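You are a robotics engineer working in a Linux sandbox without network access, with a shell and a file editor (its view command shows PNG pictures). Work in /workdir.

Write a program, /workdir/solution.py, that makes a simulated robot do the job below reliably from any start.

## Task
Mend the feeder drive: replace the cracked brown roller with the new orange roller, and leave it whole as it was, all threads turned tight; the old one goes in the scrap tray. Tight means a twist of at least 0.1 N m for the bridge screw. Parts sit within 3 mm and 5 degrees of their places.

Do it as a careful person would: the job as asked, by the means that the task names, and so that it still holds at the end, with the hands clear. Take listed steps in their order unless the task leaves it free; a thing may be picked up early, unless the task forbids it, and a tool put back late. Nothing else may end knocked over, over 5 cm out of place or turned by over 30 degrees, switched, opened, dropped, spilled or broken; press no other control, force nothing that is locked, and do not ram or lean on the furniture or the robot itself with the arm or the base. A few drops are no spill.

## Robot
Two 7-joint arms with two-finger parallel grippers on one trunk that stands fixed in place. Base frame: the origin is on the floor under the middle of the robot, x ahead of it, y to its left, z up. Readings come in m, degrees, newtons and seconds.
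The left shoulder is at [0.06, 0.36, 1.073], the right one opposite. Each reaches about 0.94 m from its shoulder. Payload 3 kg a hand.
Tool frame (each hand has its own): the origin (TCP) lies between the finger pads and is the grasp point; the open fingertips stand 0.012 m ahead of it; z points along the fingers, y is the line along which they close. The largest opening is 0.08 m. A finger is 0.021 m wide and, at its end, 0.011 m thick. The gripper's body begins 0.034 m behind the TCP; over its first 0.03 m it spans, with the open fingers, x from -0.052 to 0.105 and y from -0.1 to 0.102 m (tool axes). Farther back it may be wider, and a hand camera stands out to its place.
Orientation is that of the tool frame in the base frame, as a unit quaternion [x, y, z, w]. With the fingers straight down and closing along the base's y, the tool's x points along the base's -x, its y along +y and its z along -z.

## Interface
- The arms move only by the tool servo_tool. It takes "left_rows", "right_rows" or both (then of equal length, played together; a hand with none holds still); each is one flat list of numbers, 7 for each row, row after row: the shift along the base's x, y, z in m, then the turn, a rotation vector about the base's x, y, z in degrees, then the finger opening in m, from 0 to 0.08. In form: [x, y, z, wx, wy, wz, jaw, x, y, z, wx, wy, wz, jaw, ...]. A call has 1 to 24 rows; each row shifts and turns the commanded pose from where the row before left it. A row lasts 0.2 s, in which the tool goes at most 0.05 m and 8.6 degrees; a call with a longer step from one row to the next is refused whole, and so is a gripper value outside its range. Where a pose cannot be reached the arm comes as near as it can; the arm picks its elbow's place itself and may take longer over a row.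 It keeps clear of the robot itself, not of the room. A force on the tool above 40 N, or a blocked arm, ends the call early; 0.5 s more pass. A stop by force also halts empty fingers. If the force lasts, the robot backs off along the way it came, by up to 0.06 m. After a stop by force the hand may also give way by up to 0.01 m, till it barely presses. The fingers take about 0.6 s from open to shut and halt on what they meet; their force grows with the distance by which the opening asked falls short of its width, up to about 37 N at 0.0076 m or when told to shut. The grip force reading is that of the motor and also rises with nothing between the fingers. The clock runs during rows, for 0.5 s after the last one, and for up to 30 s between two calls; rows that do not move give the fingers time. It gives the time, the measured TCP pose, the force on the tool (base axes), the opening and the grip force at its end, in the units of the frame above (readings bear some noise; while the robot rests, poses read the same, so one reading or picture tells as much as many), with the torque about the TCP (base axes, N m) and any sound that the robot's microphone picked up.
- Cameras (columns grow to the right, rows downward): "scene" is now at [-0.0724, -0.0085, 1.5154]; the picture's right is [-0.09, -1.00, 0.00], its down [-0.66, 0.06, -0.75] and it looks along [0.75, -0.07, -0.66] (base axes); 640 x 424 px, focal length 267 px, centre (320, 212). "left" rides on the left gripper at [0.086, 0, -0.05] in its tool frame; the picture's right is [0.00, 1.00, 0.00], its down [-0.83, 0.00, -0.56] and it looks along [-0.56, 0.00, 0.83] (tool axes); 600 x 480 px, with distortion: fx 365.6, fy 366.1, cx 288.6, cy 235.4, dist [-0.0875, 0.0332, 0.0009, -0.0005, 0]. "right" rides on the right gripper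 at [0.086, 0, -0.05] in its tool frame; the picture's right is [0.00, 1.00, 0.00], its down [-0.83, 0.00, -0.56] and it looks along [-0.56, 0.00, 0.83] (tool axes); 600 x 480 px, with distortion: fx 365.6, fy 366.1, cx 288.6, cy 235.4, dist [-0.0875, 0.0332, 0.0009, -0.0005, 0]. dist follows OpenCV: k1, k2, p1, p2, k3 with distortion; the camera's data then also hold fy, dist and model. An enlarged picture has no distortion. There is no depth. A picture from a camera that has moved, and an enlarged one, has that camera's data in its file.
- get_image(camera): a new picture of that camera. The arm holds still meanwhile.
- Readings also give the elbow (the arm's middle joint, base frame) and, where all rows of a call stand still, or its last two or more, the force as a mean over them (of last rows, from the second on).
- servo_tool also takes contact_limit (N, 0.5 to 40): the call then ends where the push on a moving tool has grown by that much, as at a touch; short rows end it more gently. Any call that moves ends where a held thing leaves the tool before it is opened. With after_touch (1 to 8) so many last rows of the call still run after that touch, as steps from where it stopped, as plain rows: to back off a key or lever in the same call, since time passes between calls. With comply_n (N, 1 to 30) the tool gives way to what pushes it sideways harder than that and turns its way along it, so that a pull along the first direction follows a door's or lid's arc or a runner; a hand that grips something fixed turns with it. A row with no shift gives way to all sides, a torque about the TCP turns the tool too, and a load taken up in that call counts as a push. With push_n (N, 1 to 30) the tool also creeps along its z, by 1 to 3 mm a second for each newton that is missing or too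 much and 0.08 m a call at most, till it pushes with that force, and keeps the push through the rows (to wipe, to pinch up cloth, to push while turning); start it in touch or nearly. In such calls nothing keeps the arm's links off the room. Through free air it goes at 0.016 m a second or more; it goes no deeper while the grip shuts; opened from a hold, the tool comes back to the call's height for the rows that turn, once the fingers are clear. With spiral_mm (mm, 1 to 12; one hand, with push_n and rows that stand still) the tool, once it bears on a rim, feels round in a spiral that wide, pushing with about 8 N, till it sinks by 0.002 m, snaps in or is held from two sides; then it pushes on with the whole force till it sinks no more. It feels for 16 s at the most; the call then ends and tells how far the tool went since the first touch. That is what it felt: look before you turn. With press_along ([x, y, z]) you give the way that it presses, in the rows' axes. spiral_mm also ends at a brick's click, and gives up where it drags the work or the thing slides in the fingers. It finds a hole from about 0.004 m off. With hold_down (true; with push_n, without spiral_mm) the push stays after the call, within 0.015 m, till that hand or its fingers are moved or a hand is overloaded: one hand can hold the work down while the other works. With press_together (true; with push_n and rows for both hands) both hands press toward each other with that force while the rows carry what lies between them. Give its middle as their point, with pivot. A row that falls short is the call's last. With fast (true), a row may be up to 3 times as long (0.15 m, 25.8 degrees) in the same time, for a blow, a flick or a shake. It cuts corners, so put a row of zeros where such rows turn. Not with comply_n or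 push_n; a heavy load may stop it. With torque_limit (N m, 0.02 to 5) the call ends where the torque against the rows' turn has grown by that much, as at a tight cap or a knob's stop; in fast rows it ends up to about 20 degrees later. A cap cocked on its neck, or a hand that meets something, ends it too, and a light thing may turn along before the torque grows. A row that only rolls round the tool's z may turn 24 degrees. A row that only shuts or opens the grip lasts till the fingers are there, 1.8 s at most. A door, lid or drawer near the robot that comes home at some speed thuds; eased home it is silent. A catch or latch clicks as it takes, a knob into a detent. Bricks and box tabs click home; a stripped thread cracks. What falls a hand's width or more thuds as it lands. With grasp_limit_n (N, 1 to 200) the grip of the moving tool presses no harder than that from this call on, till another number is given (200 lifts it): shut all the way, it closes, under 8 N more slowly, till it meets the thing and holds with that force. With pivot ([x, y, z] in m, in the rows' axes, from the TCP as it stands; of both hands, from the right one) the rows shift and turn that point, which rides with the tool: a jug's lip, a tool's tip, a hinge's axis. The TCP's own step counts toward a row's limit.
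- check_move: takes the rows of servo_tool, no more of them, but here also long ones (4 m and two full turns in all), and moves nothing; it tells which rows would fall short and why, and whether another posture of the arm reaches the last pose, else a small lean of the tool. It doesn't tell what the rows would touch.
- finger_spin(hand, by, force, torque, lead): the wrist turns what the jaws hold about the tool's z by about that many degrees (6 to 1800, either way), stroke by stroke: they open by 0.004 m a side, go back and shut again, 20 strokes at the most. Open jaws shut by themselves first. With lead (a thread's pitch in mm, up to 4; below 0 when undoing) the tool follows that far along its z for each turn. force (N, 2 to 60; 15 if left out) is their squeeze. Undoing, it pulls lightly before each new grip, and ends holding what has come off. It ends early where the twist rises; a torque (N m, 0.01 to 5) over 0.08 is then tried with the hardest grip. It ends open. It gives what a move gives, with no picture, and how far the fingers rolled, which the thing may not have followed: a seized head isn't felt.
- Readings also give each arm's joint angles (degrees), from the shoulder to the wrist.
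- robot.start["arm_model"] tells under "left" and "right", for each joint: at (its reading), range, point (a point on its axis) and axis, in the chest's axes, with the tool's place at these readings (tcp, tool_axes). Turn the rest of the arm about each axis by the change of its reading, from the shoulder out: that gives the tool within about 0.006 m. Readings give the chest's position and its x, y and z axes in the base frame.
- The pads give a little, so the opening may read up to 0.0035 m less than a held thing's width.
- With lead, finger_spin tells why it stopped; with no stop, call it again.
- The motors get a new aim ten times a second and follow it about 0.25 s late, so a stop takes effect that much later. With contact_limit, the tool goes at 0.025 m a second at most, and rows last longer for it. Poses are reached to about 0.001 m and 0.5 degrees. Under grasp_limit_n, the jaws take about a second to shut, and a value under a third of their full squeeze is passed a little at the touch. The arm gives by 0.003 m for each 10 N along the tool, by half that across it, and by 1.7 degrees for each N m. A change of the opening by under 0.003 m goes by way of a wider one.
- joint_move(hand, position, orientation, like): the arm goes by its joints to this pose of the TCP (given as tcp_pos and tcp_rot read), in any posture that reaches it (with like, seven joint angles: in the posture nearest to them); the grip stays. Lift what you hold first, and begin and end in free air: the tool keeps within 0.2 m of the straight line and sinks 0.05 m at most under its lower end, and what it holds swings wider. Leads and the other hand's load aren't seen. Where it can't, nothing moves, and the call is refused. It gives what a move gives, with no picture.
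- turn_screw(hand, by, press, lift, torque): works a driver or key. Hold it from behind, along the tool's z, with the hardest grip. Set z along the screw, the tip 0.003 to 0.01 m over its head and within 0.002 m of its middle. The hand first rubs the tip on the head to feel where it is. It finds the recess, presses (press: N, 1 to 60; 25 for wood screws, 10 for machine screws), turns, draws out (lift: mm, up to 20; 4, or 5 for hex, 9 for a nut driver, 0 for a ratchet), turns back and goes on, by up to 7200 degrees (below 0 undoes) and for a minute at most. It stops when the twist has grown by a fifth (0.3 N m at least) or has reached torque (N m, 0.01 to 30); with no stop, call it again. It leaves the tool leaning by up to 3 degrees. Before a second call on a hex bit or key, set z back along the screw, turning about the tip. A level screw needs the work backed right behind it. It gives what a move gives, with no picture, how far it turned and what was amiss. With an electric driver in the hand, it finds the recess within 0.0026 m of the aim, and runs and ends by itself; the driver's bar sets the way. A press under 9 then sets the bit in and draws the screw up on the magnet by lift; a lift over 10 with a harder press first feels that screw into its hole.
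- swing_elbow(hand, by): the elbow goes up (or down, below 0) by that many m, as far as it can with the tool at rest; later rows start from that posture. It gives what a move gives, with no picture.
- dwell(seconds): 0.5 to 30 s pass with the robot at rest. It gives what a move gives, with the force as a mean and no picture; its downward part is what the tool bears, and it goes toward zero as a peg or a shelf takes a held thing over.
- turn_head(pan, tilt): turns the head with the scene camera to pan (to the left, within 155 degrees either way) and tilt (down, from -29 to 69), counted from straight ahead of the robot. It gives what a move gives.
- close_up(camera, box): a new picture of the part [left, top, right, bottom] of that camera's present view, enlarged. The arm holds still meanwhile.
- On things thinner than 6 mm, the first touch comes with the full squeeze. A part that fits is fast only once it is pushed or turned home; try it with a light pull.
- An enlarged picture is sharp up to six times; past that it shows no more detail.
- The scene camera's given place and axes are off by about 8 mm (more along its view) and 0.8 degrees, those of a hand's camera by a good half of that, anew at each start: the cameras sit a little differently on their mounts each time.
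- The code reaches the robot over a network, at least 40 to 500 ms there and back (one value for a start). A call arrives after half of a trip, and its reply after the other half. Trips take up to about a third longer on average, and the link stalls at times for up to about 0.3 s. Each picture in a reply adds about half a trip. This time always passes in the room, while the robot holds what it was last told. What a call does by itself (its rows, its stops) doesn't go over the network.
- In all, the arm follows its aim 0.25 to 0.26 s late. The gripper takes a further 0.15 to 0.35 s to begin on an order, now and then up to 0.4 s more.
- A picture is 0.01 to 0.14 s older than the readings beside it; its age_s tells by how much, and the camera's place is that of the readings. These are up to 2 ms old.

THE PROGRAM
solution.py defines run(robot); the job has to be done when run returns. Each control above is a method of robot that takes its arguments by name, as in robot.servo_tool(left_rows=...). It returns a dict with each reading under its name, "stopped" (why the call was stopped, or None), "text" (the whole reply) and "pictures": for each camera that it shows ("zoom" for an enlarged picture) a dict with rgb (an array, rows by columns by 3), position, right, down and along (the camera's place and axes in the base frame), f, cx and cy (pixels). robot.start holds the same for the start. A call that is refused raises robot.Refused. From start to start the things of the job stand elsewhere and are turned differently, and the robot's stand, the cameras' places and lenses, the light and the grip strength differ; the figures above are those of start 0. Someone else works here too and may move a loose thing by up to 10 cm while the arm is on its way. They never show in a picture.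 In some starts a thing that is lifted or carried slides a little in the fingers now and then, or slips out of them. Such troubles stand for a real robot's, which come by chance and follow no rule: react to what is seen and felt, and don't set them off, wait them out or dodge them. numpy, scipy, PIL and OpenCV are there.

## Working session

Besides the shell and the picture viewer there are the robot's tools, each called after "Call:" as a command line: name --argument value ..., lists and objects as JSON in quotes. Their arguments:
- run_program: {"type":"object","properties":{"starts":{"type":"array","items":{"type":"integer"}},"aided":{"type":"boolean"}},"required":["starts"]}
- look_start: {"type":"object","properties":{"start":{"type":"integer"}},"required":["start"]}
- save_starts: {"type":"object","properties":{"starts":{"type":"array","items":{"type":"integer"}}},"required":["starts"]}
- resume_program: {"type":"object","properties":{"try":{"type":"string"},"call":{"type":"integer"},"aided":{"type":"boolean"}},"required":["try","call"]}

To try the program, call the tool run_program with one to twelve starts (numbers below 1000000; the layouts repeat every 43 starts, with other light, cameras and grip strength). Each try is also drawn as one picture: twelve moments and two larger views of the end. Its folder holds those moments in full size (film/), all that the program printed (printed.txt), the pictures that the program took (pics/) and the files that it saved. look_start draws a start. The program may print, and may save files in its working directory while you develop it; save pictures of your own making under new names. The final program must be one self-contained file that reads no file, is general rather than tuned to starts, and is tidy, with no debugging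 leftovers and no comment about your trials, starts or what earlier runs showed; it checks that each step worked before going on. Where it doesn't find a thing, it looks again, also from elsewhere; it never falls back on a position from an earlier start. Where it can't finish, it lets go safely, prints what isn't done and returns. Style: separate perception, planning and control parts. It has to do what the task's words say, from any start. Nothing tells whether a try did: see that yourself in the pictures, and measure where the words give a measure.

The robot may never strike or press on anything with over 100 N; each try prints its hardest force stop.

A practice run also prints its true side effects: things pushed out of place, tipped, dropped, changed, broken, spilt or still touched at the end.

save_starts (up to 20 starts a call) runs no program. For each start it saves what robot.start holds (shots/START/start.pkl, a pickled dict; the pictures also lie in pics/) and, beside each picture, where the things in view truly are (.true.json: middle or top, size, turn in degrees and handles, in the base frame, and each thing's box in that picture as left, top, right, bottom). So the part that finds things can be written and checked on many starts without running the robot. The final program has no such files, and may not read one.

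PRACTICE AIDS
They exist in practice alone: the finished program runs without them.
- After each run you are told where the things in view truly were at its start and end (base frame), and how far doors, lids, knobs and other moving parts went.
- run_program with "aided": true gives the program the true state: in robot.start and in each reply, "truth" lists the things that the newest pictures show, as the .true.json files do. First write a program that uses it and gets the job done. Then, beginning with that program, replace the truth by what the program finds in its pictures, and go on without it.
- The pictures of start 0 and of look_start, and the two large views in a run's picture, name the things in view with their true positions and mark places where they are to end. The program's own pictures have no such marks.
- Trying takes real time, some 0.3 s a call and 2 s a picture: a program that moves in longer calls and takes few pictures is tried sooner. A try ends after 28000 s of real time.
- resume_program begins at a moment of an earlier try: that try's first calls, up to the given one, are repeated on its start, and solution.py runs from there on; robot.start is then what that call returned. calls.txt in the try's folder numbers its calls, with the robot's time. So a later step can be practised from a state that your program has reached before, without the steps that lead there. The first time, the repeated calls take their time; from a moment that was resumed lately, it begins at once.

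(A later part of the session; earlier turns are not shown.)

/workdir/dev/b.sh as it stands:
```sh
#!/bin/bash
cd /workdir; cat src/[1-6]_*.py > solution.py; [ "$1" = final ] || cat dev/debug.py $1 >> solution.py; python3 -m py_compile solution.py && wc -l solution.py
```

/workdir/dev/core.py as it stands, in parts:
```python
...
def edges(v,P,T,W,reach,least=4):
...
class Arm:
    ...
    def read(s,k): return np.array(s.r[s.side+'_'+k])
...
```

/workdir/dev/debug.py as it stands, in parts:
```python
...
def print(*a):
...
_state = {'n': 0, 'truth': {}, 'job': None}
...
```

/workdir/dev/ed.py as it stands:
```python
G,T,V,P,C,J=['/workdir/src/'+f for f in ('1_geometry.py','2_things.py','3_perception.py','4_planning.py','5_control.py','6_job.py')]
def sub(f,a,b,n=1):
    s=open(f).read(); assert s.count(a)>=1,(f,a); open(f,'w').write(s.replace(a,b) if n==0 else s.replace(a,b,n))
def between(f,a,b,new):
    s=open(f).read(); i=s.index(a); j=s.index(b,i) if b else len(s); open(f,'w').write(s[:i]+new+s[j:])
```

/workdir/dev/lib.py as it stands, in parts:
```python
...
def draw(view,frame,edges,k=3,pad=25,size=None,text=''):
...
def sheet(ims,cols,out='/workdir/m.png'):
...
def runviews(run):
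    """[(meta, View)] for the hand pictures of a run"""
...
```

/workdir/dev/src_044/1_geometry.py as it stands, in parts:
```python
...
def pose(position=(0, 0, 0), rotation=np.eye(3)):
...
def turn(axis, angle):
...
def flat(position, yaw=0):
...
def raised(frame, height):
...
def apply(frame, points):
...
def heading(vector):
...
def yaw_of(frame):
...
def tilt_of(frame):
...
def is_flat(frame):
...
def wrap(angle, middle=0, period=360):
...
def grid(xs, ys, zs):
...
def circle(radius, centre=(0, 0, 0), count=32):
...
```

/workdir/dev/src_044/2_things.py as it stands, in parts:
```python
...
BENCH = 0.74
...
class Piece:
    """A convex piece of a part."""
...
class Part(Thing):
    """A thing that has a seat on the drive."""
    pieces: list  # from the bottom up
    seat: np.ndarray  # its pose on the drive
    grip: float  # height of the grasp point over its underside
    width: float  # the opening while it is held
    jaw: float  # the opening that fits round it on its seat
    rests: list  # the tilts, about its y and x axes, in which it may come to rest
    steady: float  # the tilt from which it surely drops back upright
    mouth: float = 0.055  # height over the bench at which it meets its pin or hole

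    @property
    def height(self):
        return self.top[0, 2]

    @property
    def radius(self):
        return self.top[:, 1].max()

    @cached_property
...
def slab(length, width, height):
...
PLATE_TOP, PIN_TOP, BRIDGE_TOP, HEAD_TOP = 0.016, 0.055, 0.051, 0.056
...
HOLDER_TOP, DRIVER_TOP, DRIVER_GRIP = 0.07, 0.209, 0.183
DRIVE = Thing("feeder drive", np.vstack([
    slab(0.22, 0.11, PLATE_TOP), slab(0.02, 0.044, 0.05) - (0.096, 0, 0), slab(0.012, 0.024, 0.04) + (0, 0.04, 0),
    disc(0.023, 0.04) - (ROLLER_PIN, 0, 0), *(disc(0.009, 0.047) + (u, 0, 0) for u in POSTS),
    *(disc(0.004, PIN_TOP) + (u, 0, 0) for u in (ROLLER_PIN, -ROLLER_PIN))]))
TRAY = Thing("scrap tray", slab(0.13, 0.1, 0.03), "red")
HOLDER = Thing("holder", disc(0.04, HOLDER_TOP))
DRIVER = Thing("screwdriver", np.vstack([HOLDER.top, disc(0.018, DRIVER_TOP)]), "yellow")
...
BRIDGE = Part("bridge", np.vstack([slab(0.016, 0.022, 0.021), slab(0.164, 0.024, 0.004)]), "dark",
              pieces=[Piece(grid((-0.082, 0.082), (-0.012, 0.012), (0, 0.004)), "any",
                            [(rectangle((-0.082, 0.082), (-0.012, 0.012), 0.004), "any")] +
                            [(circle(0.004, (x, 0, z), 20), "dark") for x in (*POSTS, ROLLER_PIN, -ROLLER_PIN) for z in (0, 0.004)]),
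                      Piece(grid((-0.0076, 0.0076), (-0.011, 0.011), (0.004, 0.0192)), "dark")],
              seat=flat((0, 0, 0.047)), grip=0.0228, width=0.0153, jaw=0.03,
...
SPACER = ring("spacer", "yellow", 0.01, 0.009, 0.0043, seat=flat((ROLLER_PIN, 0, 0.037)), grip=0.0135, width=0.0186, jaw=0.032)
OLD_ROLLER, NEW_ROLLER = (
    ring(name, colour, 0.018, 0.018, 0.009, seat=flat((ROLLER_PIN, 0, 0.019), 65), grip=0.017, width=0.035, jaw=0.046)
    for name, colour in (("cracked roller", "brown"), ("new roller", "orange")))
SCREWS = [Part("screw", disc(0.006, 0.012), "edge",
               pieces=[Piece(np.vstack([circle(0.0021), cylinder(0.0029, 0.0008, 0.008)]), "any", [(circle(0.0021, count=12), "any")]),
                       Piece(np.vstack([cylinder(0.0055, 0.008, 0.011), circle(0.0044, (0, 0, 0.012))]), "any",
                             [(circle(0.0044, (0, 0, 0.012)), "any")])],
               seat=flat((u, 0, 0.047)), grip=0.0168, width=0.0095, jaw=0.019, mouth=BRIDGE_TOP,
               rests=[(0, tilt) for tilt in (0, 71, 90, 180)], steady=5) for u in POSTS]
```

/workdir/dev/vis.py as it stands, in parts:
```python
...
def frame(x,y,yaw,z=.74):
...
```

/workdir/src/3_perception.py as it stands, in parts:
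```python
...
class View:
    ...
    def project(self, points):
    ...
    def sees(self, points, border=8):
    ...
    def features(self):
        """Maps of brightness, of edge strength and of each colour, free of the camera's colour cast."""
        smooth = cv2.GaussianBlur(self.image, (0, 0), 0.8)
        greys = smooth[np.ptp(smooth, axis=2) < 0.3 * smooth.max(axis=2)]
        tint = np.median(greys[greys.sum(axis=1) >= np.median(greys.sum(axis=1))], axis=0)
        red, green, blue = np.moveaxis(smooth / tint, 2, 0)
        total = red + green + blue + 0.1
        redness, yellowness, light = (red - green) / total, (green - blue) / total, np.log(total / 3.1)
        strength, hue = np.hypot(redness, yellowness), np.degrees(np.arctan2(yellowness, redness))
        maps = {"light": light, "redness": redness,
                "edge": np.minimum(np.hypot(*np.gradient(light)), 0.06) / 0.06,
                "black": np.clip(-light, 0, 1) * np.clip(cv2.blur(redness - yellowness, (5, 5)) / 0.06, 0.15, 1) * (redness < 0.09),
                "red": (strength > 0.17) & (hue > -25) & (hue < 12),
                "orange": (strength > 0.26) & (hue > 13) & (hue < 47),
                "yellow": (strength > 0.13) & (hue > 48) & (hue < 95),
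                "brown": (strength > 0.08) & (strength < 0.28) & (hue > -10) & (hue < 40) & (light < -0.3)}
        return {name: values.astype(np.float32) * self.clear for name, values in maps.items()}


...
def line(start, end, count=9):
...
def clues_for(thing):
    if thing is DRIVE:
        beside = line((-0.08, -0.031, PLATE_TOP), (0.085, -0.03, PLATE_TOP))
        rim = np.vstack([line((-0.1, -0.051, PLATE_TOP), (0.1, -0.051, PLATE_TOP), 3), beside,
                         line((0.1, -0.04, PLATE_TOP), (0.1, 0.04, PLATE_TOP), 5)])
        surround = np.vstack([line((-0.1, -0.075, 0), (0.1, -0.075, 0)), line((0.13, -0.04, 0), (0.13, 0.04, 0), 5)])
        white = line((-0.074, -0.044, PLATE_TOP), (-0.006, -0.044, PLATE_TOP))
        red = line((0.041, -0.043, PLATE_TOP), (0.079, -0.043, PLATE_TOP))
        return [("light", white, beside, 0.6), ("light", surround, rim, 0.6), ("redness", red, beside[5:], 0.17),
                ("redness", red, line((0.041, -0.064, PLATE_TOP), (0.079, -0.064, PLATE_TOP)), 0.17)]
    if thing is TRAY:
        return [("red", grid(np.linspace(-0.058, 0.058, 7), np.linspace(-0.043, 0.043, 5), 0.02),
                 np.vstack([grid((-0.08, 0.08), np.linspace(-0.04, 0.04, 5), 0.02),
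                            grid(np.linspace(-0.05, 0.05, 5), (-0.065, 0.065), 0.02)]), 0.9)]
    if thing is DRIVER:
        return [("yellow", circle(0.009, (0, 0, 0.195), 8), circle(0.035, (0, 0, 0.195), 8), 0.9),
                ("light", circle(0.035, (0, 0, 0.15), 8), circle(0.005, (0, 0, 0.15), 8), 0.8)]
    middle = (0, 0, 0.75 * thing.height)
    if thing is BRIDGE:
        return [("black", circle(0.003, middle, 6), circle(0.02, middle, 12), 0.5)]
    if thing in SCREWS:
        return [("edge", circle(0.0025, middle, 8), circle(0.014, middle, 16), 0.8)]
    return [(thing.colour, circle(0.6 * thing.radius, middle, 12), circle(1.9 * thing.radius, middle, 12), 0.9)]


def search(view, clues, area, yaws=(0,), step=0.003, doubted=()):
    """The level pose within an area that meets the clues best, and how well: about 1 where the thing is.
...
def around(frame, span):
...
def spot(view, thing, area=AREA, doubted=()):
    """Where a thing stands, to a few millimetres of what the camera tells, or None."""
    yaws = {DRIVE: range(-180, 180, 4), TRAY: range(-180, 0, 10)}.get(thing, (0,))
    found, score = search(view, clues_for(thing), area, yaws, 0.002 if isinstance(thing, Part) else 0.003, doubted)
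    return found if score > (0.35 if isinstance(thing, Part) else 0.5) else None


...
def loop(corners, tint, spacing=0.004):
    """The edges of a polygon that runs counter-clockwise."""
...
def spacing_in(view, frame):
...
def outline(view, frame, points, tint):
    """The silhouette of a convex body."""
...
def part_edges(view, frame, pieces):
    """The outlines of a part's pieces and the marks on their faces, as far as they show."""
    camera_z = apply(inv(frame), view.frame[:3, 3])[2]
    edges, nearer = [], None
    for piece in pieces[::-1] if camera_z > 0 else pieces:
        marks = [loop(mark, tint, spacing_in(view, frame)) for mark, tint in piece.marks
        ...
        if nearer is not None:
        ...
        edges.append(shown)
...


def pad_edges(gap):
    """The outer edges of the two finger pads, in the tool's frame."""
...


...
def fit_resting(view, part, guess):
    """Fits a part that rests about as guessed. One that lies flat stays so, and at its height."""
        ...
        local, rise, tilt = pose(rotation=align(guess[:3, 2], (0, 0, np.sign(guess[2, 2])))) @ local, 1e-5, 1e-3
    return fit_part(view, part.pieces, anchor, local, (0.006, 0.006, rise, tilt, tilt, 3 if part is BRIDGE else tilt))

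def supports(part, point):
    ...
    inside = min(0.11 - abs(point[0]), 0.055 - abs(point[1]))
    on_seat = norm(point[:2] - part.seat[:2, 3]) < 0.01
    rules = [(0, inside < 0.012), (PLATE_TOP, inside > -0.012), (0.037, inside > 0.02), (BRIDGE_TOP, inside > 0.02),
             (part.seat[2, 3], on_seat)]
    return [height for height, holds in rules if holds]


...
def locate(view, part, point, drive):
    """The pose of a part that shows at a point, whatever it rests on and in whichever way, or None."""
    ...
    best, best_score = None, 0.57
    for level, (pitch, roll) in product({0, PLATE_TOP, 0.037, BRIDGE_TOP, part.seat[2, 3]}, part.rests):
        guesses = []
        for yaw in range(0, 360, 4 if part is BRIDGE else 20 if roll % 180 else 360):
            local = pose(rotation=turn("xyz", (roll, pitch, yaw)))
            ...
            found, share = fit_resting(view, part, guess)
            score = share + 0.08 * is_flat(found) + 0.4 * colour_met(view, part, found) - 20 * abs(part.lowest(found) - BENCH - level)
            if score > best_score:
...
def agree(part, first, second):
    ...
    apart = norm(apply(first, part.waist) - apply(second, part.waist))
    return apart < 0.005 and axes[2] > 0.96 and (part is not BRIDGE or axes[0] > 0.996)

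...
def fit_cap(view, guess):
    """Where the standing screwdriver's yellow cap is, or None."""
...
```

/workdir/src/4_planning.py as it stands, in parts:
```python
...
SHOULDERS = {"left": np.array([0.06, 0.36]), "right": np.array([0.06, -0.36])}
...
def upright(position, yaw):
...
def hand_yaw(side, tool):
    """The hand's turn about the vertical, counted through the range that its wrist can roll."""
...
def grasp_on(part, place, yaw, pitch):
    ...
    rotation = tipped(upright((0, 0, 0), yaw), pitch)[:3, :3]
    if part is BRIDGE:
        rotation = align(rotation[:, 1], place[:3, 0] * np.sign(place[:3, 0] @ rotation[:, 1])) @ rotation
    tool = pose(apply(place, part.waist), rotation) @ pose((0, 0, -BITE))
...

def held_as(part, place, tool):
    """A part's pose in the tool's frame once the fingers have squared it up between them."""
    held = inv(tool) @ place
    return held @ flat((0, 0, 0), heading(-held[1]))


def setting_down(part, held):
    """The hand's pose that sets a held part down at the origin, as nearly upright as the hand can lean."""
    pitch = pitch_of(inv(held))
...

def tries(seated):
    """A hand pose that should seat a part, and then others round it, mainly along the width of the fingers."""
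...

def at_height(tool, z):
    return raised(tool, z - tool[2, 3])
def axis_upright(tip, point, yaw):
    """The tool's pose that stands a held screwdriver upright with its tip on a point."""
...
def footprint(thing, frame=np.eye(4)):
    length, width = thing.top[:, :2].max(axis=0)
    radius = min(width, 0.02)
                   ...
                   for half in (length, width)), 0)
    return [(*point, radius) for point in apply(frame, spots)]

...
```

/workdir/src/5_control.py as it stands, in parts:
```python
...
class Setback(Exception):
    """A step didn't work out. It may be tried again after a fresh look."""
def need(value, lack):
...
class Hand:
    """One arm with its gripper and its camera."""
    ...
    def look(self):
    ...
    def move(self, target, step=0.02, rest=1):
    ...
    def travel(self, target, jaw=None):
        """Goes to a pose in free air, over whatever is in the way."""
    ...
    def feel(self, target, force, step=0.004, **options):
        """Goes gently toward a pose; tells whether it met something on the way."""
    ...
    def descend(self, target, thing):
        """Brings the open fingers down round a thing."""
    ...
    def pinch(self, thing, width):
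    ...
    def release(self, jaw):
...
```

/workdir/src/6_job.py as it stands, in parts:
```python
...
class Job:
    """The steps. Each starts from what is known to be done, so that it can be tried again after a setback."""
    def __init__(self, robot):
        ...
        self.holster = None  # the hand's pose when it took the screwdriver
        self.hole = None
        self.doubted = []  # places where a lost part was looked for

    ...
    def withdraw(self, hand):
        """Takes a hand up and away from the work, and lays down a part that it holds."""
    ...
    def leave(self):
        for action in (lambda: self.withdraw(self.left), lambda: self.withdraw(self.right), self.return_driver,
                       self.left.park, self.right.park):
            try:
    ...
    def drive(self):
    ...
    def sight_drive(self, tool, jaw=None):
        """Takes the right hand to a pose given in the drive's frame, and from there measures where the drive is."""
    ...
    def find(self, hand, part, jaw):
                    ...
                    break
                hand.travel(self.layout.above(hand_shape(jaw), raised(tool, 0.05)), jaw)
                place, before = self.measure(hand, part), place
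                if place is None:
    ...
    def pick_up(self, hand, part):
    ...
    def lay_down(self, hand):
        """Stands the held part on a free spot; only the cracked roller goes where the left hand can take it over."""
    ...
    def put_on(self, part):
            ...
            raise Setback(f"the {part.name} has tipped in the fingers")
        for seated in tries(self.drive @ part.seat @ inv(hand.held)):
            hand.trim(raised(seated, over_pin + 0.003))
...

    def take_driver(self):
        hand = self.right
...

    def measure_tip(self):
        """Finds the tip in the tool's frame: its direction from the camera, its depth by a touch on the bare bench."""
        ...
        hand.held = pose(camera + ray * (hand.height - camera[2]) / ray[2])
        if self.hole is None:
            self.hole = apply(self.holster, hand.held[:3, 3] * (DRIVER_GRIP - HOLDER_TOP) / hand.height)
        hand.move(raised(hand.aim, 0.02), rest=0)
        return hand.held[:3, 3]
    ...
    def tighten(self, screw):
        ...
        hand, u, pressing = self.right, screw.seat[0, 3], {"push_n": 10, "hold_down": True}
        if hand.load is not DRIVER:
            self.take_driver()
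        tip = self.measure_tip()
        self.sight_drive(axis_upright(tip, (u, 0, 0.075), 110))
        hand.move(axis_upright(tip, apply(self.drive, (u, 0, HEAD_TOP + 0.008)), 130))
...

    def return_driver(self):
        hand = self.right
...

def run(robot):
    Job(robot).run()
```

View /workdir/m.png

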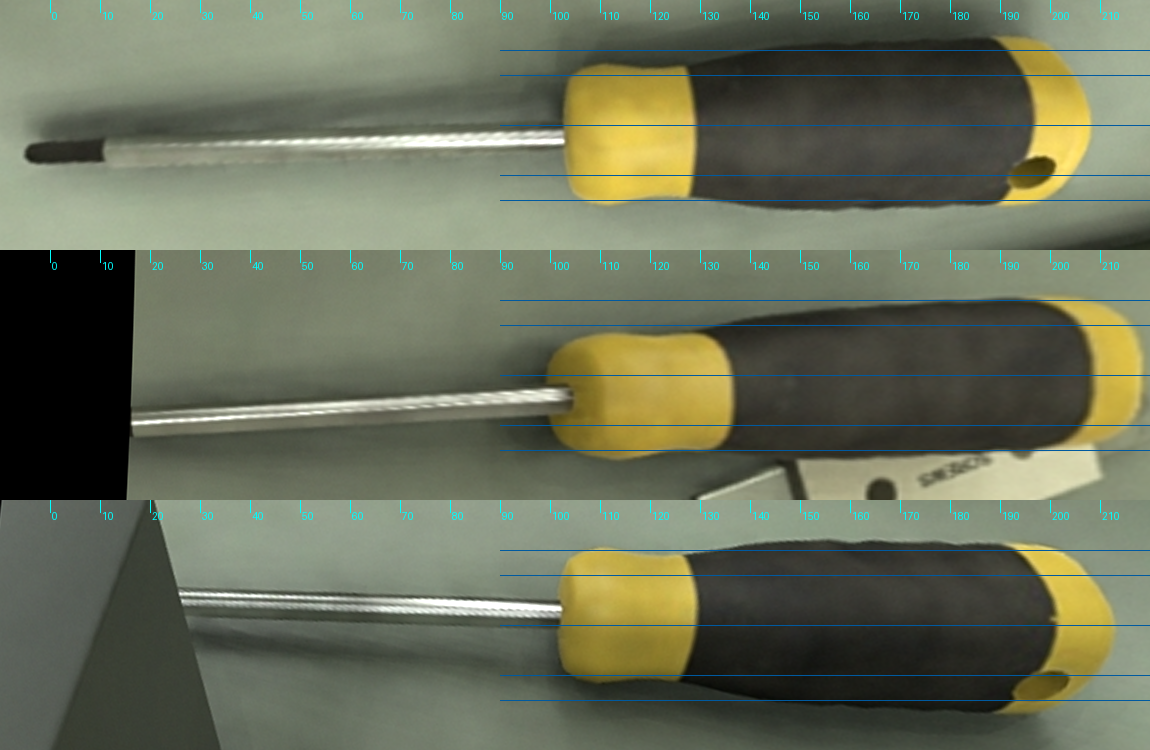

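```bash
cd /workdir; cat > /tmp/p.py <<'EOF'
exec(open('/workdir/dev/ed.py').read())
sub(T,'"""A thing that has a seat on the drive."""','"""A thing that can be picked up from wherever it lies."""')
sub(T,'''        return self.top[:, 1].max()
''','''        return self.top[:, :2].max(axis=0).min()

    @property
    def oblong(self):
        return self.top[:, :2].max() > 2 * self.radius
''')
sub(T,'''    seat: np.ndarray  # its pose on the drive
''','')
sub(T,'''    mouth: float = 0.055''','''    seat: np.ndarray = None  # its pose on the drive
    mouth: float = 0.055''')
s=open(T).read().rstrip('\n')+'''


def barrel(colour, *sections):
    """A round piece of the lying screwdriver, from pairs of a distance toward its tip and a radius."""
    return Piece(apply(DRIVER_AXIS, np.vstack([circle(radius, (0, 0, along), 16) for along, radius in sections])), colour)


DRIVER_AXIS = pose((0, 0, 0.016), turn("x", -93.5))
FALLEN_TIP = apply(DRIVER_AXIS, (0, 0, 0.164))
FALLEN = Part("fallen screwdriver", np.vstack([slab(0.032, 0.104, 0.032) + (0, 0.005, 0), slab(0.004, 0.108, 0.014) + (0, 0.11, 0)]),
              "black", pieces=[barrel("yellow", (-0.031, 0.016), (-0.04, 0.0135), (-0.046, 0.005)),
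                               barrel("any", (0.057, 0.0027), (0.163, 0.0027)),
                               barrel("yellow", (0.033, 0.013), (0.053, 0.0135), (0.057, 0.01)),
                               barrel("dark", (0.032, 0.013), (0.012, 0.016), (-0.031, 0.016))],
              grip=0.017, width=0.031, jaw=0.046, rests=[(0, tilt) for tilt in (0, -8, -16, 10)], steady=60)

'''
open(T,'w').write(s)
sub(V,'''    if thing in SCREWS:
        return [("edge"''','''    if thing is FALLEN:
        handle, shaft = line((0, -0.02, 0.024), (0, 0.02, 0.024)), line((0, 0.075, 0.01), (0, 0.12, 0.01))
        return [("yellow", circle(0.006, (0, 0.044, 0.024), 8), circle(0.027, (0, 0.044, 0.024), 12), 0.8),
                ("black", handle, np.vstack([handle + (x, 0, 0) for x in (-0.028, 0.028)]), 0.35),
                ("edge", shaft, np.vstack([shaft + (x, 0, 0) for x in (-0.016, 0.016)]), 0.6)]
    if thing in SCREWS:
        return [("edge"''')
sub(V,"{DRIVE: range(-180, 180, 4), TRAY","{DRIVE: range(-180, 180, 4), FALLEN: range(-180, 180, 4), TRAY")
sub(V,"3 if part is BRIDGE else tilt","3 if part.oblong else tilt")
sub(V,'''    on_seat = norm(point[:2] - part.seat[:2, 3]) < 0.01
    rules = [(0, inside < 0.012), (PLATE_TOP, inside > -0.012), (0.037, inside > 0.02), (BRIDGE_TOP, inside > 0.02),
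             (part.seat[2, 3], on_seat)]
    return [height for height, holds in rules if holds]
''','''    rules = [(0, inside < 0.012 or part.oblong), (PLATE_TOP, inside > -0.012), (0.037, inside > 0.02), (BRIDGE_TOP, inside > 0.02)]
    if part.seat is not None:
        rules.append((part.seat[2, 3], norm(point[:2] - part.seat[:2, 3]) < 0.01))
    return [height for height, holds in rules if holds]
''')
sub(V,"product({0, PLATE_TOP, 0.037, BRIDGE_TOP, part.seat[2, 3]}, part.rests)","product((0, PLATE_TOP, 0.019, 0.037, 0.047, BRIDGE_TOP), part.rests)")
sub(V,"4 if part is BRIDGE else 20","4 if part.oblong else 20")
sub(V,"(part is not BRIDGE or axes[0] > 0.996)","(axes[0] > 0.996 or not part.oblong)")
sub(V,"* (redness < 0.09)","* (cv2.dilate(redness, np.ones((5, 5))) < 0.13)")
between(P,"def held_as","def setting_down",'''def held_as(part, place, tool):
    """A part's pose in the tool's frame once the fingers have squared it up and centred it between them."""
    held = inv(tool) @ place
    held = held @ flat((0, 0, 0), wrap(heading(-held[1]), 0, 180 if part is FALLEN else 360))
    return pose(-apply(held, part.waist) * (0, 1, 0)) @ held


''')
between(P,"def tries","def at_height",'''def tries(seated, step):
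    """A hand pose that should seat a thing, and then others round it, mainly along the width of the fingers."""
    shifts = [step * np.array([i + j / 2, 0.87 * j, 0]) for i in range(-3, 4) for j in (-1, 0, 1)]
    shifts.sort(key=lambda shift: norm(shift * (1, 1.6, 0)))
    return [pose(turn("z", heading(seated[:, 1]) - 90) @ shift) @ seated for shift in shifts[:15]]


''')
between(P,"    length, width = thing.top[:, :2].max(axis=0)","    return [(*point, radius) for",'''    lows, highs = thing.top[:, :2].min(axis=0), thing.top[:, :2].max(axis=0)
    radius = min(*highs, 0.02)
    spots = grid(*(np.linspace(low + radius, high - radius, int((high - low) / radius - 0.01)) for low, high in zip(lows, highs)), 0)
''')
sub(P,'''        if part is BRIDGE:
            yaws = [yaw''','''        if part.oblong:
            yaws = [yaw''')
sub(J,"tries(self.drive @ part.seat @ inv(hand.held))","tries(self.drive @ part.seat @ inv(hand.held), 0.0019)")
sub(J,"        self.hole = None\n","")
between(J,"    def take_driver","    def measure_tip",'''    def sight_driver(self):
        """Measures where the screwdriver stands in its holder, after standing it there if it has fallen."""
        hand = self.right
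        for _ in range(4):
            before = self.places[DRIVER] = self.places.pop(HOLDER, self.places.get(DRIVER))
            tool = need(self.layout.over("right", DRIVER, DRIVER_GRIP, 0.06), "the screwdriver is out of reach")
            hand.travel(raised(tool, 0.06), 0.06)
            view = hand.look()
            guess = spot(view, DRIVER, around(before, 0.04))
            found = None if guess is None else fit_cap(view, guess)
            if found is None:
                self.places[HOLDER] = self.places.pop(DRIVER)
                self.retrieve_driver()
            else:
                self.places[DRIVER] = found
                if norm((found - before)[:3, 3]) < 0.01:
                    return pose(apply(found, (0, 0, DRIVER_GRIP)), tool[:3, :3])
        raise Setback("the screwdriver doesn't stand in its holder")

    def take_driver(self):
        """Draws the screwdriver from its holder; returns its tip in the tool's frame."""
        hand, tool = self.right, self.sight_driver()
        hand.move(raised(tool, 0.045), rest=0)
        hand.descend(tool, DRIVER)
        hand.pinch(DRIVER.name, 0.0295)
        self.holster = hand.actual
        self.places[HOLDER] = self.places.pop(DRIVER)
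        hand.load, hand.held = DRIVER, pose((0, 0, DRIVER_GRIP - 0.003))
        hand.feel(raised(hand.aim, 0.09), 15, comply_n=3)
        tip = self.measure_tip()
        self.places[HOLDER] = flat((*apply(self.holster, tip * (DRIVER_GRIP - HOLDER_TOP) / tip[2])[:2], BENCH))
        return tip

''')
sub(J,'''        if self.hole is None:
            self.hole = apply(self.holster, hand.held[:3, 3] * (DRIVER_GRIP - HOLDER_TOP) / hand.height)
''','')
sub(J,'''        if hand.load is not DRIVER:
            self.take_driver()
        tip = self.measure_tip()
        self.sight_drive(axis''','''        tip = self.measure_tip() if hand.load is DRIVER else self.take_driver()
        self.sight_drive(axis''')
between(J,"    def return_driver","def run(robot)",'''    def holster_driver(self, bottom):
        """Lowers the held screwdriver into its holder, toward a pose of the hand. Tells whether it went in."""
        hand = self.right
        for tool in tries(bottom, 0.005):
            hand.move(at_height(tool, hand.aim[2, 3]))
            over = hand.aim
            hand.feel(tool, 7, comply_n=2)
            if hand.aim[2, 3] - tool[2, 3] < 0.02:
                hand.release(0.06)
                self.places[DRIVER] = self.places.pop(HOLDER)
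                hand.move(hand.aim @ pose((0, 0, -0.06)), rest=0)
                return True
            hand.feel(at_height(hand.aim, over[2, 3]), 15, comply_n=3)
        return False

    def retrieve_driver(self):
        """Takes the fallen screwdriver across its handle, and tips the hand to stand it in its holder."""
        hand, hole = self.right, self.places[HOLDER][:3, 3]
        self.pick_up(hand, FALLEN)
        for _ in range(3):
            if apply(hand.held, FALLEN_TIP)[2] < 0:
                self.lay_down(hand)
                self.pick_up(hand, FALLEN)
        tip = apply(hand.held, FALLEN_TIP)
        bottom = axis_upright(tip, hole + (0, 0, 0.02), heading(hole[:2] - SHOULDERS["right"]) + 180 * (tip[0] < 0))
        aloft = upright((0.58, hole[1], BENCH + 0.32), hand_yaw("right", bottom))
        hand.travel(at_height(aloft, BENCH + 0.06))
        hand.move(aloft)
        hand.move(raised(bottom, HOLDER_TOP))
        stands = self.holster_driver(bottom)
        hand.move(raised(hand.aim, 0.06))
        hand.move(aloft)
        if not stands:
            raise Setback("the screwdriver doesn't go into its holder")

    def return_driver(self):
        hand = self.right
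        if hand.load is DRIVER:
            tip = self.measure_tip()
            bottom = axis_upright(tip, self.places[HOLDER][:3, 3] - (0, 0, 0.002), hand_yaw("right", self.holster))
            hand.travel(raised(bottom, HOLDER_TOP + 0.02))
            if not self.holster_driver(bottom):
                raise Setback("the screwdriver doesn't go into its holder")
        self.sight_driver()


''')
sub(J,'''        for action in (lambda: self.withdraw(self.left), lambda: self.withdraw(self.right), self.return_driver,
                       self.left.park, self.right.park):''','''        tidying = [self.return_driver] if self.right.load is DRIVER else []
        for action in (self.recover, *tidying, self.left.park, self.right.park):''')
EOF
python3 /tmp/p.py; cat > /tmp/t.py <<'EOF'
exec(open('/workdir/dev/lib.py').read())
import time
from multiprocessing import Pool
cases=[]
for run in sorted(glob.glob('/workdir/runs/040*')):
  for m,v in runviews(run.split('/')[-1])[-3:]:
    t=[t for t in m['truth'] or [] if 'screwdriver' in t['name']]
    if t and t[0]['centre'][2]<.8 and v.sees(np.array(t[0]['handles']),20)[0]: cases.append((run[-7:],m,v,t[0]))
def one(i):
    run,m,v,t=cases[i]; h=np.array(t['handles'][0]); t0=time.time()
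    T,q=search(v,clues_for(FALLEN),around(pose(h),.1),range(-180,180,4),.002)
    F=locate(v,FALLEN,apply(T,(0,0,.024)),m['places']['feeder drive'])
    s='%s %d h%.0f q%.2f %s y%.0f'%(run,m['n'],m['aim'][2,3]*1e3,q,np.round((T[:2,3]-h[:2])*1e3),wrap(yaw_of(T)+90-t['yaw']))
    if F is None: F=T; s+=' NONE'
    else: s+=' | q%.2f %s y%.0f t%.0f %.0fs'%(fit_resting(v,FALLEN,F)[1],np.round((apply(F,(0,0,.016))-h)*1e3),wrap(yaw_of(F)+90-t['yaw']),tilt_of(F),time.time()-t0)
    return s,draw(v,F,part_edges(v,F,FALLEN.pieces),size=(300,220),text=s[:12])
with Pool() as p: R=p.map(one,range(len(cases)))
for s,_ in R: print(s)
sheet([im for s,im in R[::2]][:8],4)
print(len(footprint(FALLEN)),len(footprint(BRIDGE)),len(footprint(DRIVE)),len(footprint(SPACER)),len(footprint(SCREWS[0])),len(footprint(OLD_ROLLER)))
EOF
OMP_NUM_THREADS=1 python3 /tmp/t.py
```

```text
_start0 161 h840 q1.09 [10. 10.] y159 NONE
_start1 169 h981 q0.87 [ 6. -8.] y-10 | q0.64 [-5.  4.  6.] y-3 t10 10s
_start1 171 h839 q1.04 [4. 0.] y-6 NONE
_start1 173 h840 q1.10 [0. 8.] y-6 NONE
start11 158 h981 q1.05 [-4.  0.] y5 | q0.71 [-11.  16.  17.] y2 t29 5s
start11 160 h841 q1.26 [0. 2.] y-3 | q0.44 [-1. -1.  2.] y-0 t0 15s
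start11 162 h840 q1.26 [-4. -2.] y1 NONE
_start2 168 h980 q1.32 [-4.  0.] y-2 | q0.58 [-5.  3.  7.] y4 t13 12s
_start2 170 h839 q1.28 [-4.  0.] y-2 | q0.39 [-0.  1.  1.] y-4 t0 19s
_start2 172 h840 q1.36 [-4. -6.] y-2 | q0.33 [-1. -0.  1.] y-5 t0 8s
_start3 165 h839 q1.08 [0. 6.] y179 | q0.39 [-1.  0.  2.] y-0 t0 11s
_start4 148 h980 q1.11 [-10.   0.] y6 | q0.45 [-3. -1. -0.] y4 t0 5s
_start4 150 h841 q1.23 [0. 2.] y2 | q0.36 [-1.  1. -0.] y3 t0 10s
_start4 152 h839 q1.22 [ 2. -2.] y2 NONE
_start5 158 h839 q1.29 [-8.  4.] y-2 NONE
_start5 161 h840 q1.36 [-4. -2.] y-2 | q0.37 [-0. -2.  2.] y-1 t0 18s
_start6 166 h982 q1.03 [6. 0.] y-161 | q0.59 [-5.  3. 10.] y1 t7 7s
_start6 168 h839 q1.31 [-6. -4.] y3 NONE
_start6 170 h840 q1.34 [-4. -8.] y3 | q0.37 [-2.  1.  2.] y-2 t0 10s
_start7 152 h981 q1.08 [-8. -4.] y-7 | q0.59 [ 1. -1.  1.] y-3 t0 5s
_start7 154 h839 q1.26 [-8.  2.] y-3 | q0.31 [-1. -0.  1.] y-3 t0 8s
_start7 156 h840 q1.19 [-2. -4.] y-3 | q0.38 [ 1. -1.  1.] y-2 t0 13s
_start9 149 h981 q1.03 [-6.  0.] y-5 | q0.62 [ 1. -2. -0.] y-3 t0 4s
_start9 151 h840 q1.04 [ 0. -2.] y-5 | q0.36 [ 1. -1. -0.] y-3 t0 10s
13 13 50 1 1 1
```

View /workdir/m.png

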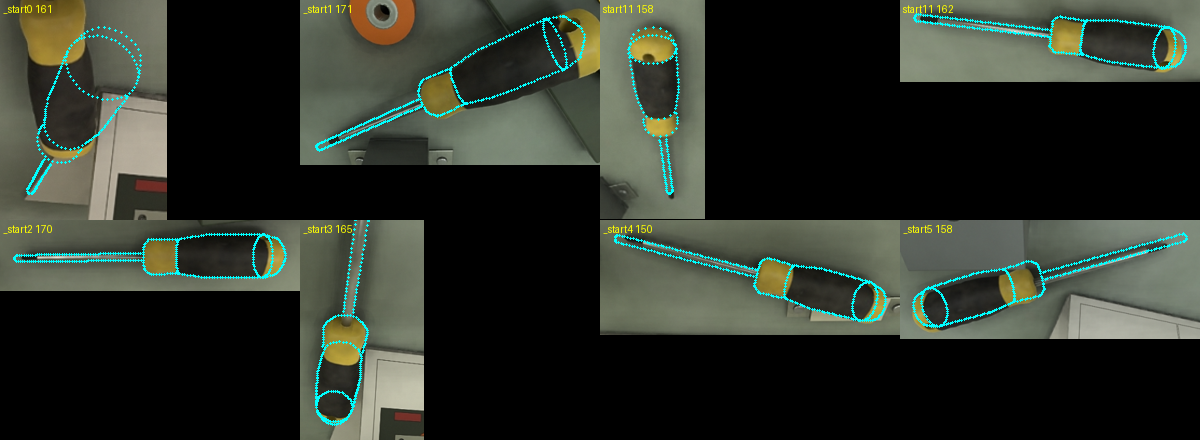

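```bash
cd /workdir; cat > /tmp/p.py <<'EOF'
exec(open('/workdir/dev/ed.py').read())
between(V,"    edges, nearer = [], None","def pad_edges",'''    edges, nearer = [], []
    for piece in pieces[::-1] if camera_z > 0 else pieces:
        marks = [loop(mark, tint, spacing_in(view, frame)) for mark, tint in piece.marks
                 if camera_z > mark[0, 2] > 0 or camera_z < mark[0, 2] == 0]
        shown = np.vstack([outline(view, frame, piece.corners, piece.colour), *marks])
        for hull in nearer:
            shown = shown[np.any(view.project(apply(frame, shown[:, :3])) @ hull[:, :2].T + hull[:, 2] > 2, axis=1)]
        edges.append(shown)
        nearer.append(ConvexHull(view.project(apply(frame, piece.corners))).equations)
    return np.vstack(edges)


''')
sub(V,"0.08 * is_flat(found)","(0.2 if part is FALLEN else 0.08) * is_flat(found)")
sub(J,"raised(tool, 0.05)), jaw)\n                place, before","raised(tool, 0.15 if part is FALLEN else 0.05)), jaw)\n                place, before")
sub(J,"            if apply(hand.held, FALLEN_TIP)[2] < 0:","            if apply(hand.held, FALLEN_TIP)[2] < 0 or not is_flat(hand.aim @ hand.held):")
EOF
python3 /tmp/p.py; sed -i "s/t\[0\]\['centre'\]\[2\]<.8 and/t[0]['centre'][2]<.8 and m['aim'][2,3]>.9 and/" /tmp/t.py; OMP_NUM_THREADS=1 python3 /tmp/t.py
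cat > dev/e2.py <<'EOF'

# emulated drops inside the whole job
import zlib
_drop = {'left': None, 'plan': {}}
_play = Hand.play
def play(self, rows, **o):
    name = self.load and self.load.name
    if name is None: _drop['left'] = None
    elif _drop['left'] is None and _drop['plan'].get(name):
        _drop['left'] = _drop['plan'][name].pop(0) or 9
    if name and _drop['left'] is not None and not o.keys() & {'push_n', 'contact_limit'}:
        rows = [np.array(r) for r in rows]
        for k, r in enumerate(rows):
            _drop['left'] -= norm(r[:3])
            if _drop['left'] < 0:
                rows = rows[:k + 4]
                for q in rows[max(0, k - 1):]: q[6] = self.gap + 0.006
                _drop['left'] = None; lost = self.load; self.load = None
                _play(self, rows); self.grip(0)
                print('dropped', lost.name, _state['n'])
                raise Setback('the %s slipped (emulated)' % lost.name)
    return _play(self, rows, **o)
Hand.play = play
_steps = Job.steps
def steps(self):
    rng = np.random.default_rng(zlib.crc32(self.robot.start['pictures']['scene']['rgb'].tobytes()) + SEED)
    _drop['plan'] = PLAN(lambda a, b: rng.uniform(a, b))
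    return KEEP(self, _steps(self))
Job.steps = steps
EOF
cat > /tmp/x.py <<'EOF'
SEED = 0
PLAN = lambda u: {'screwdriver': [u(.08, .4), u(.15, .5)]}
def KEEP(self, S):
    def once():
        self.take_driver() if not self.tight else None
        self.tight.add(1)
        if self.right.load is DRIVER: self.sight_drive(axis_upright(self.right.held[:3, 3], (.07, 0, 0.075), 110))
        self.return_driver(); self.tight.clear()
    return S[:2] + [('driver', once), ('driver2', once)]
EOF
cat dev/e2.py /tmp/x.py > /tmp/e.py; dev/b.sh /tmp/e.py
```

```text
_start1 169 h981 q0.87 [ 6. -8.] y-10 | q0.65 [-5.  3.  5.] y-3 t10 9s
start11 158 h981 q1.05 [-4.  0.] y5 | q0.67 [-4.  5.  2.] y-0 t0 4s
_start2 168 h980 q1.32 [-4.  0.] y-2 | q0.42 [-1.  3.  1.] y-2 t0 10s
_start4 148 h980 q1.11 [-10.   0.] y6 | q0.40 [-3. -0. -0.] y3 t0 4s
_start6 166 h982 q1.03 [6. 0.] y-161 | q0.41 [ -2. -10.   2.] y-167 t0 6s
_start7 152 h981 q1.08 [-8. -4.] y-7 | q0.74 [-0. -1.  1.] y-3 t0 4s
_start9 149 h981 q1.03 [-6.  0.] y-5 | q0.73 [-1. -0. -0.] y-3 t0 3s
13 13 50 1 1 1
1762 solution.py
```

Call:
run_program --starts '[0,1,2,4]' --aided true

```text
start 0: the program ran to its end; ended at 316 s after 123 calls; force stops 0; side effects: fd driver is still touched; picture: runs/047_start0/film.png
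truly, at the start (base frame, m): feeder drive base middle [0.826, -0.167, 0.767], turned -36.0 degrees; tape sprocket middle [0.808, -0.154, 0.772], turned -36.0 degrees; new orange roller middle [0.697, -0.413, 0.749], turned -144.0 degrees; brass spacer middle [0.844, -0.18, 0.781], turned -36.0 degrees; steel bridge middle [0.826, -0.167, 0.797], turned -36.0 degrees; bridge screw middle [0.769, -0.126, 0.789], turned -36.0 degrees; bridge screw middle [0.883, -0.208, 0.789], turned -36.0 degrees; cracked brown roller middle [0.844, -0.18, 0.768], turned -36.0 degrees; scrap top [0.78, 0.055, 0.744], turned 74.0 degrees; cross screwdriver middle [0.832, -0.356, 0.846], turned -107.0 degrees; scrap tray middle [0.78, 0.055, 0.755], turned 74.0 degrees
truly, at the end (base frame, m): feeder drive base middle [0.749, -0.167, 0.767], turned -36.0 degrees; tape sprocket middle [0.73, -0.154, 0.772], turned -36.0 degrees; new orange roller middle [0.697, -0.413, 0.749], turned -144.0 degrees; brass spacer middle [0.767, -0.18, 0.781], turned -36.0 degrees; steel bridge middle [0.748, -0.167, 0.797], turned -36.0 degrees; bridge screw middle [0.692, -0.126, 0.789], turned -36.0 degrees; bridge screw middle [0.805, -0.208, 0.789], turned -36.0 degrees; cracked brown roller middle [0.767, -0.18, 0.768], turned -36.0 degrees; scrap top [0.78, 0.055, 0.744], turned 74.0 degrees; cross screwdriver middle [0.504, -0.446, 1.079], turned 2.0 degrees
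dropped screwdriver 39
Trying to driver: the screwdriver slipped (emulated)
Trying to driver: the right hand can't get where it should
Trying to driver: the right hand can't get where it should
Trying to driver: the right hand can't get where it should
Trying to driver: the right hand can't get where it should
While leaving: the right hand can't get where it should
Not done: driver; driver2

start 1: the program ran to its end; ended at 454 s after 142 calls; force stops 0; side effects: fd driver on the floor; picture: runs/047_start1/film.png
truly, at the start (base frame, m): feeder drive base middle [0.73, -0.023, 0.767], turned -139.0 degrees; tape sprocket middle [0.747, -0.008, 0.772], turned -139.0 degrees; new orange roller middle [0.701, -0.25, 0.749], turned -16.0 degrees; brass spacer middle [0.713, -0.038, 0.781], turned -139.0 degrees; steel bridge middle [0.73, -0.023, 0.797], turned -139.0 degrees; bridge screw middle [0.782, 0.023, 0.789], turned -139.0 degrees; bridge screw middle [0.677, -0.069, 0.789], turned -139.0 degrees; cracked brown roller middle [0.713, -0.038, 0.768], turned -139.0 degrees; scrap top [0.85, 0.3, 0.744], turned -90.0 degrees; cross screwdriver middle [0.832, -0.255, 0.846], turned -107.0 degrees; scrap tray middle [0.85, 0.3, 0.755], turned -90.0 degrees
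truly, at the end (base frame, m): feeder drive base middle [0.706, -0.108, 0.767], turned -139.0 degrees; tape sprocket middle [0.723, -0.094, 0.772], turned -139.0 degrees; new orange roller middle [0.701, -0.25, 0.749], turned -16.0 degrees; brass spacer middle [0.689, -0.123, 0.781], turned -139.0 degrees; steel bridge middle [0.706, -0.108, 0.797], turned -139.0 degrees; bridge screw middle [0.759, -0.062, 0.789], turned -139.0 degrees; bridge screw middle [0.654, -0.155, 0.789], turned -139.0 degrees; cracked brown roller middle [0.689, -0.123, 0.768], turned -139.0 degrees; scrap top [0.85, 0.3, 0.744], turned -90.0 degrees
dropped screwdriver 40
Trying to driver: the screwdriver slipped (emulated)
Trying to driver: can't find the fallen screwdriver
Trying to driver: can't find the fallen screwdriver
Trying to driver: can't find the fallen screwdriver
Trying to driver: can't find the fallen screwdriver
Not done: driver; driver2

start 2: the program ran to its end; ended at 330 s after 135 calls; force stops 0; side effects: fd driver is still touched; picture: runs/047_start2/film.png
truly, at the start (base frame, m): feeder drive base middle [0.716, 0.037, 0.767], turned -83.0 degrees; tape sprocket middle [0.713, 0.059, 0.772], turned -83.0 degrees; new orange roller middle [0.629, -0.269, 0.749], turned 97.0 degrees; brass spacer middle [0.719, 0.014, 0.781], turned -83.0 degrees; steel bridge middle [0.716, 0.037, 0.797], turned -83.0 degrees; bridge screw middle [0.707, 0.106, 0.789], turned -83.0 degrees; bridge screw middle [0.725, -0.033, 0.789], turned -83.0 degrees; cracked brown roller middle [0.719, 0.014, 0.768], turned -83.0 degrees; scrap top [0.8, 0.25, 0.744], turned -90.0 degrees; cross screwdriver middle [0.782, -0.306, 0.846], turned -107.0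 degrees; scrap tray middle [0.8, 0.25, 0.755], turned -90.0 degrees
truly, at the end (base frame, m): feeder drive base middle [0.688, 0.008, 0.767], turned -83.0 degrees; tape sprocket middle [0.685, 0.031, 0.772], turned -83.0 degrees; new orange roller middle [0.629, -0.269, 0.749], turned 97.0 degrees; brass spacer middle [0.69, -0.014, 0.781], turned -83.0 degrees; steel bridge middle [0.688, 0.008, 0.797], turned -83.0 degrees; bridge screw middle [0.679, 0.078, 0.789], turned -83.0 degrees; bridge screw middle [0.696, -0.061, 0.789], turned -83.0 degrees; cracked brown roller middle [0.69, -0.014, 0.768], turned -83.0 degrees; scrap top [0.8, 0.25, 0.744], turned -90.0 degrees; cross screwdriver middle [0.394, -0.449, 1.073], turned 179.0 degrees
dropped screwdriver 40
Trying to driver: the screwdriver slipped (emulated)
Trying to driver: the right hand can't get where it should
Trying to driver: the right hand can't get where it should
Trying to driver: the right hand can't get where it should
Trying to driver: the right hand can't get where it should
While leaving: the right hand can't get where it should
Not done: driver; driver2

start 4: the program ran to its end; ended at 262 s after 90 calls; force stops 0; side effects: fd driver is still touched; picture: runs/047_start4/film.png
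truly, at the start (base frame, m): feeder drive base middle [0.665, -0.046, 0.767], turned -86.0 degrees; tape sprocket middle [0.664, -0.024, 0.772], turned -86.0 degrees; new orange roller middle [0.674, -0.397, 0.749], turned 113.0 degrees; steel bridge middle [0.665, -0.046, 0.797], turned -86.0 degrees; bridge screw middle [0.66, 0.024, 0.789], turned -86.0 degrees; bridge screw middle [0.671, -0.116, 0.789], turned -86.0 degrees; cracked brown roller middle [0.667, -0.069, 0.768], turned -86.0 degrees; scrap top [0.8, 0.15, 0.744], turned -90.0 degrees; cross screwdriver middle [0.782, -0.406, 0.846], turned -107.0 degrees; scrap tray middle [0.8, 0.15, 0.755], turned -90.0 degrees; leaflet middle [0.977, -0.227, 0.873], turned -91.0 degrees
truly, at the end (base frame, m): feeder drive base middle [0.665, -0.046, 0.767], turned -86.0 degrees; tape sprocket middle [0.664, -0.024, 0.772], turned -86.0 degrees; new orange roller middle [0.674, -0.397, 0.749], turned 113.0 degrees; brass spacer middle [0.667, -0.069, 0.781], turned -86.0 degrees; steel bridge middle [0.665, -0.046, 0.797], turned -86.0 degrees; bridge screw middle [0.66, 0.024, 0.789], turned -86.0 degrees; bridge screw middle [0.671, -0.116, 0.789], turned -86.0 degrees; cracked brown roller middle [0.667, -0.069, 0.768], turned -86.0 degrees; scrap top [0.8, 0.15, 0.744], turned -90.0 degrees; cross screwdriver middle [0.51, -0.45, 1.076], turned 0.0 degrees
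dropped screwdriver 24
Trying to driver: the screwdriver slipped (emulated)
Trying to driver: the right hand can't get where it should
Trying to driver: the right hand can't get where it should
Trying to driver: the right hand can't get where it should
Trying to driver: the right hand can't get where it should
While leaving: the right hand can't get where it should
Not done: driver; driver2
```

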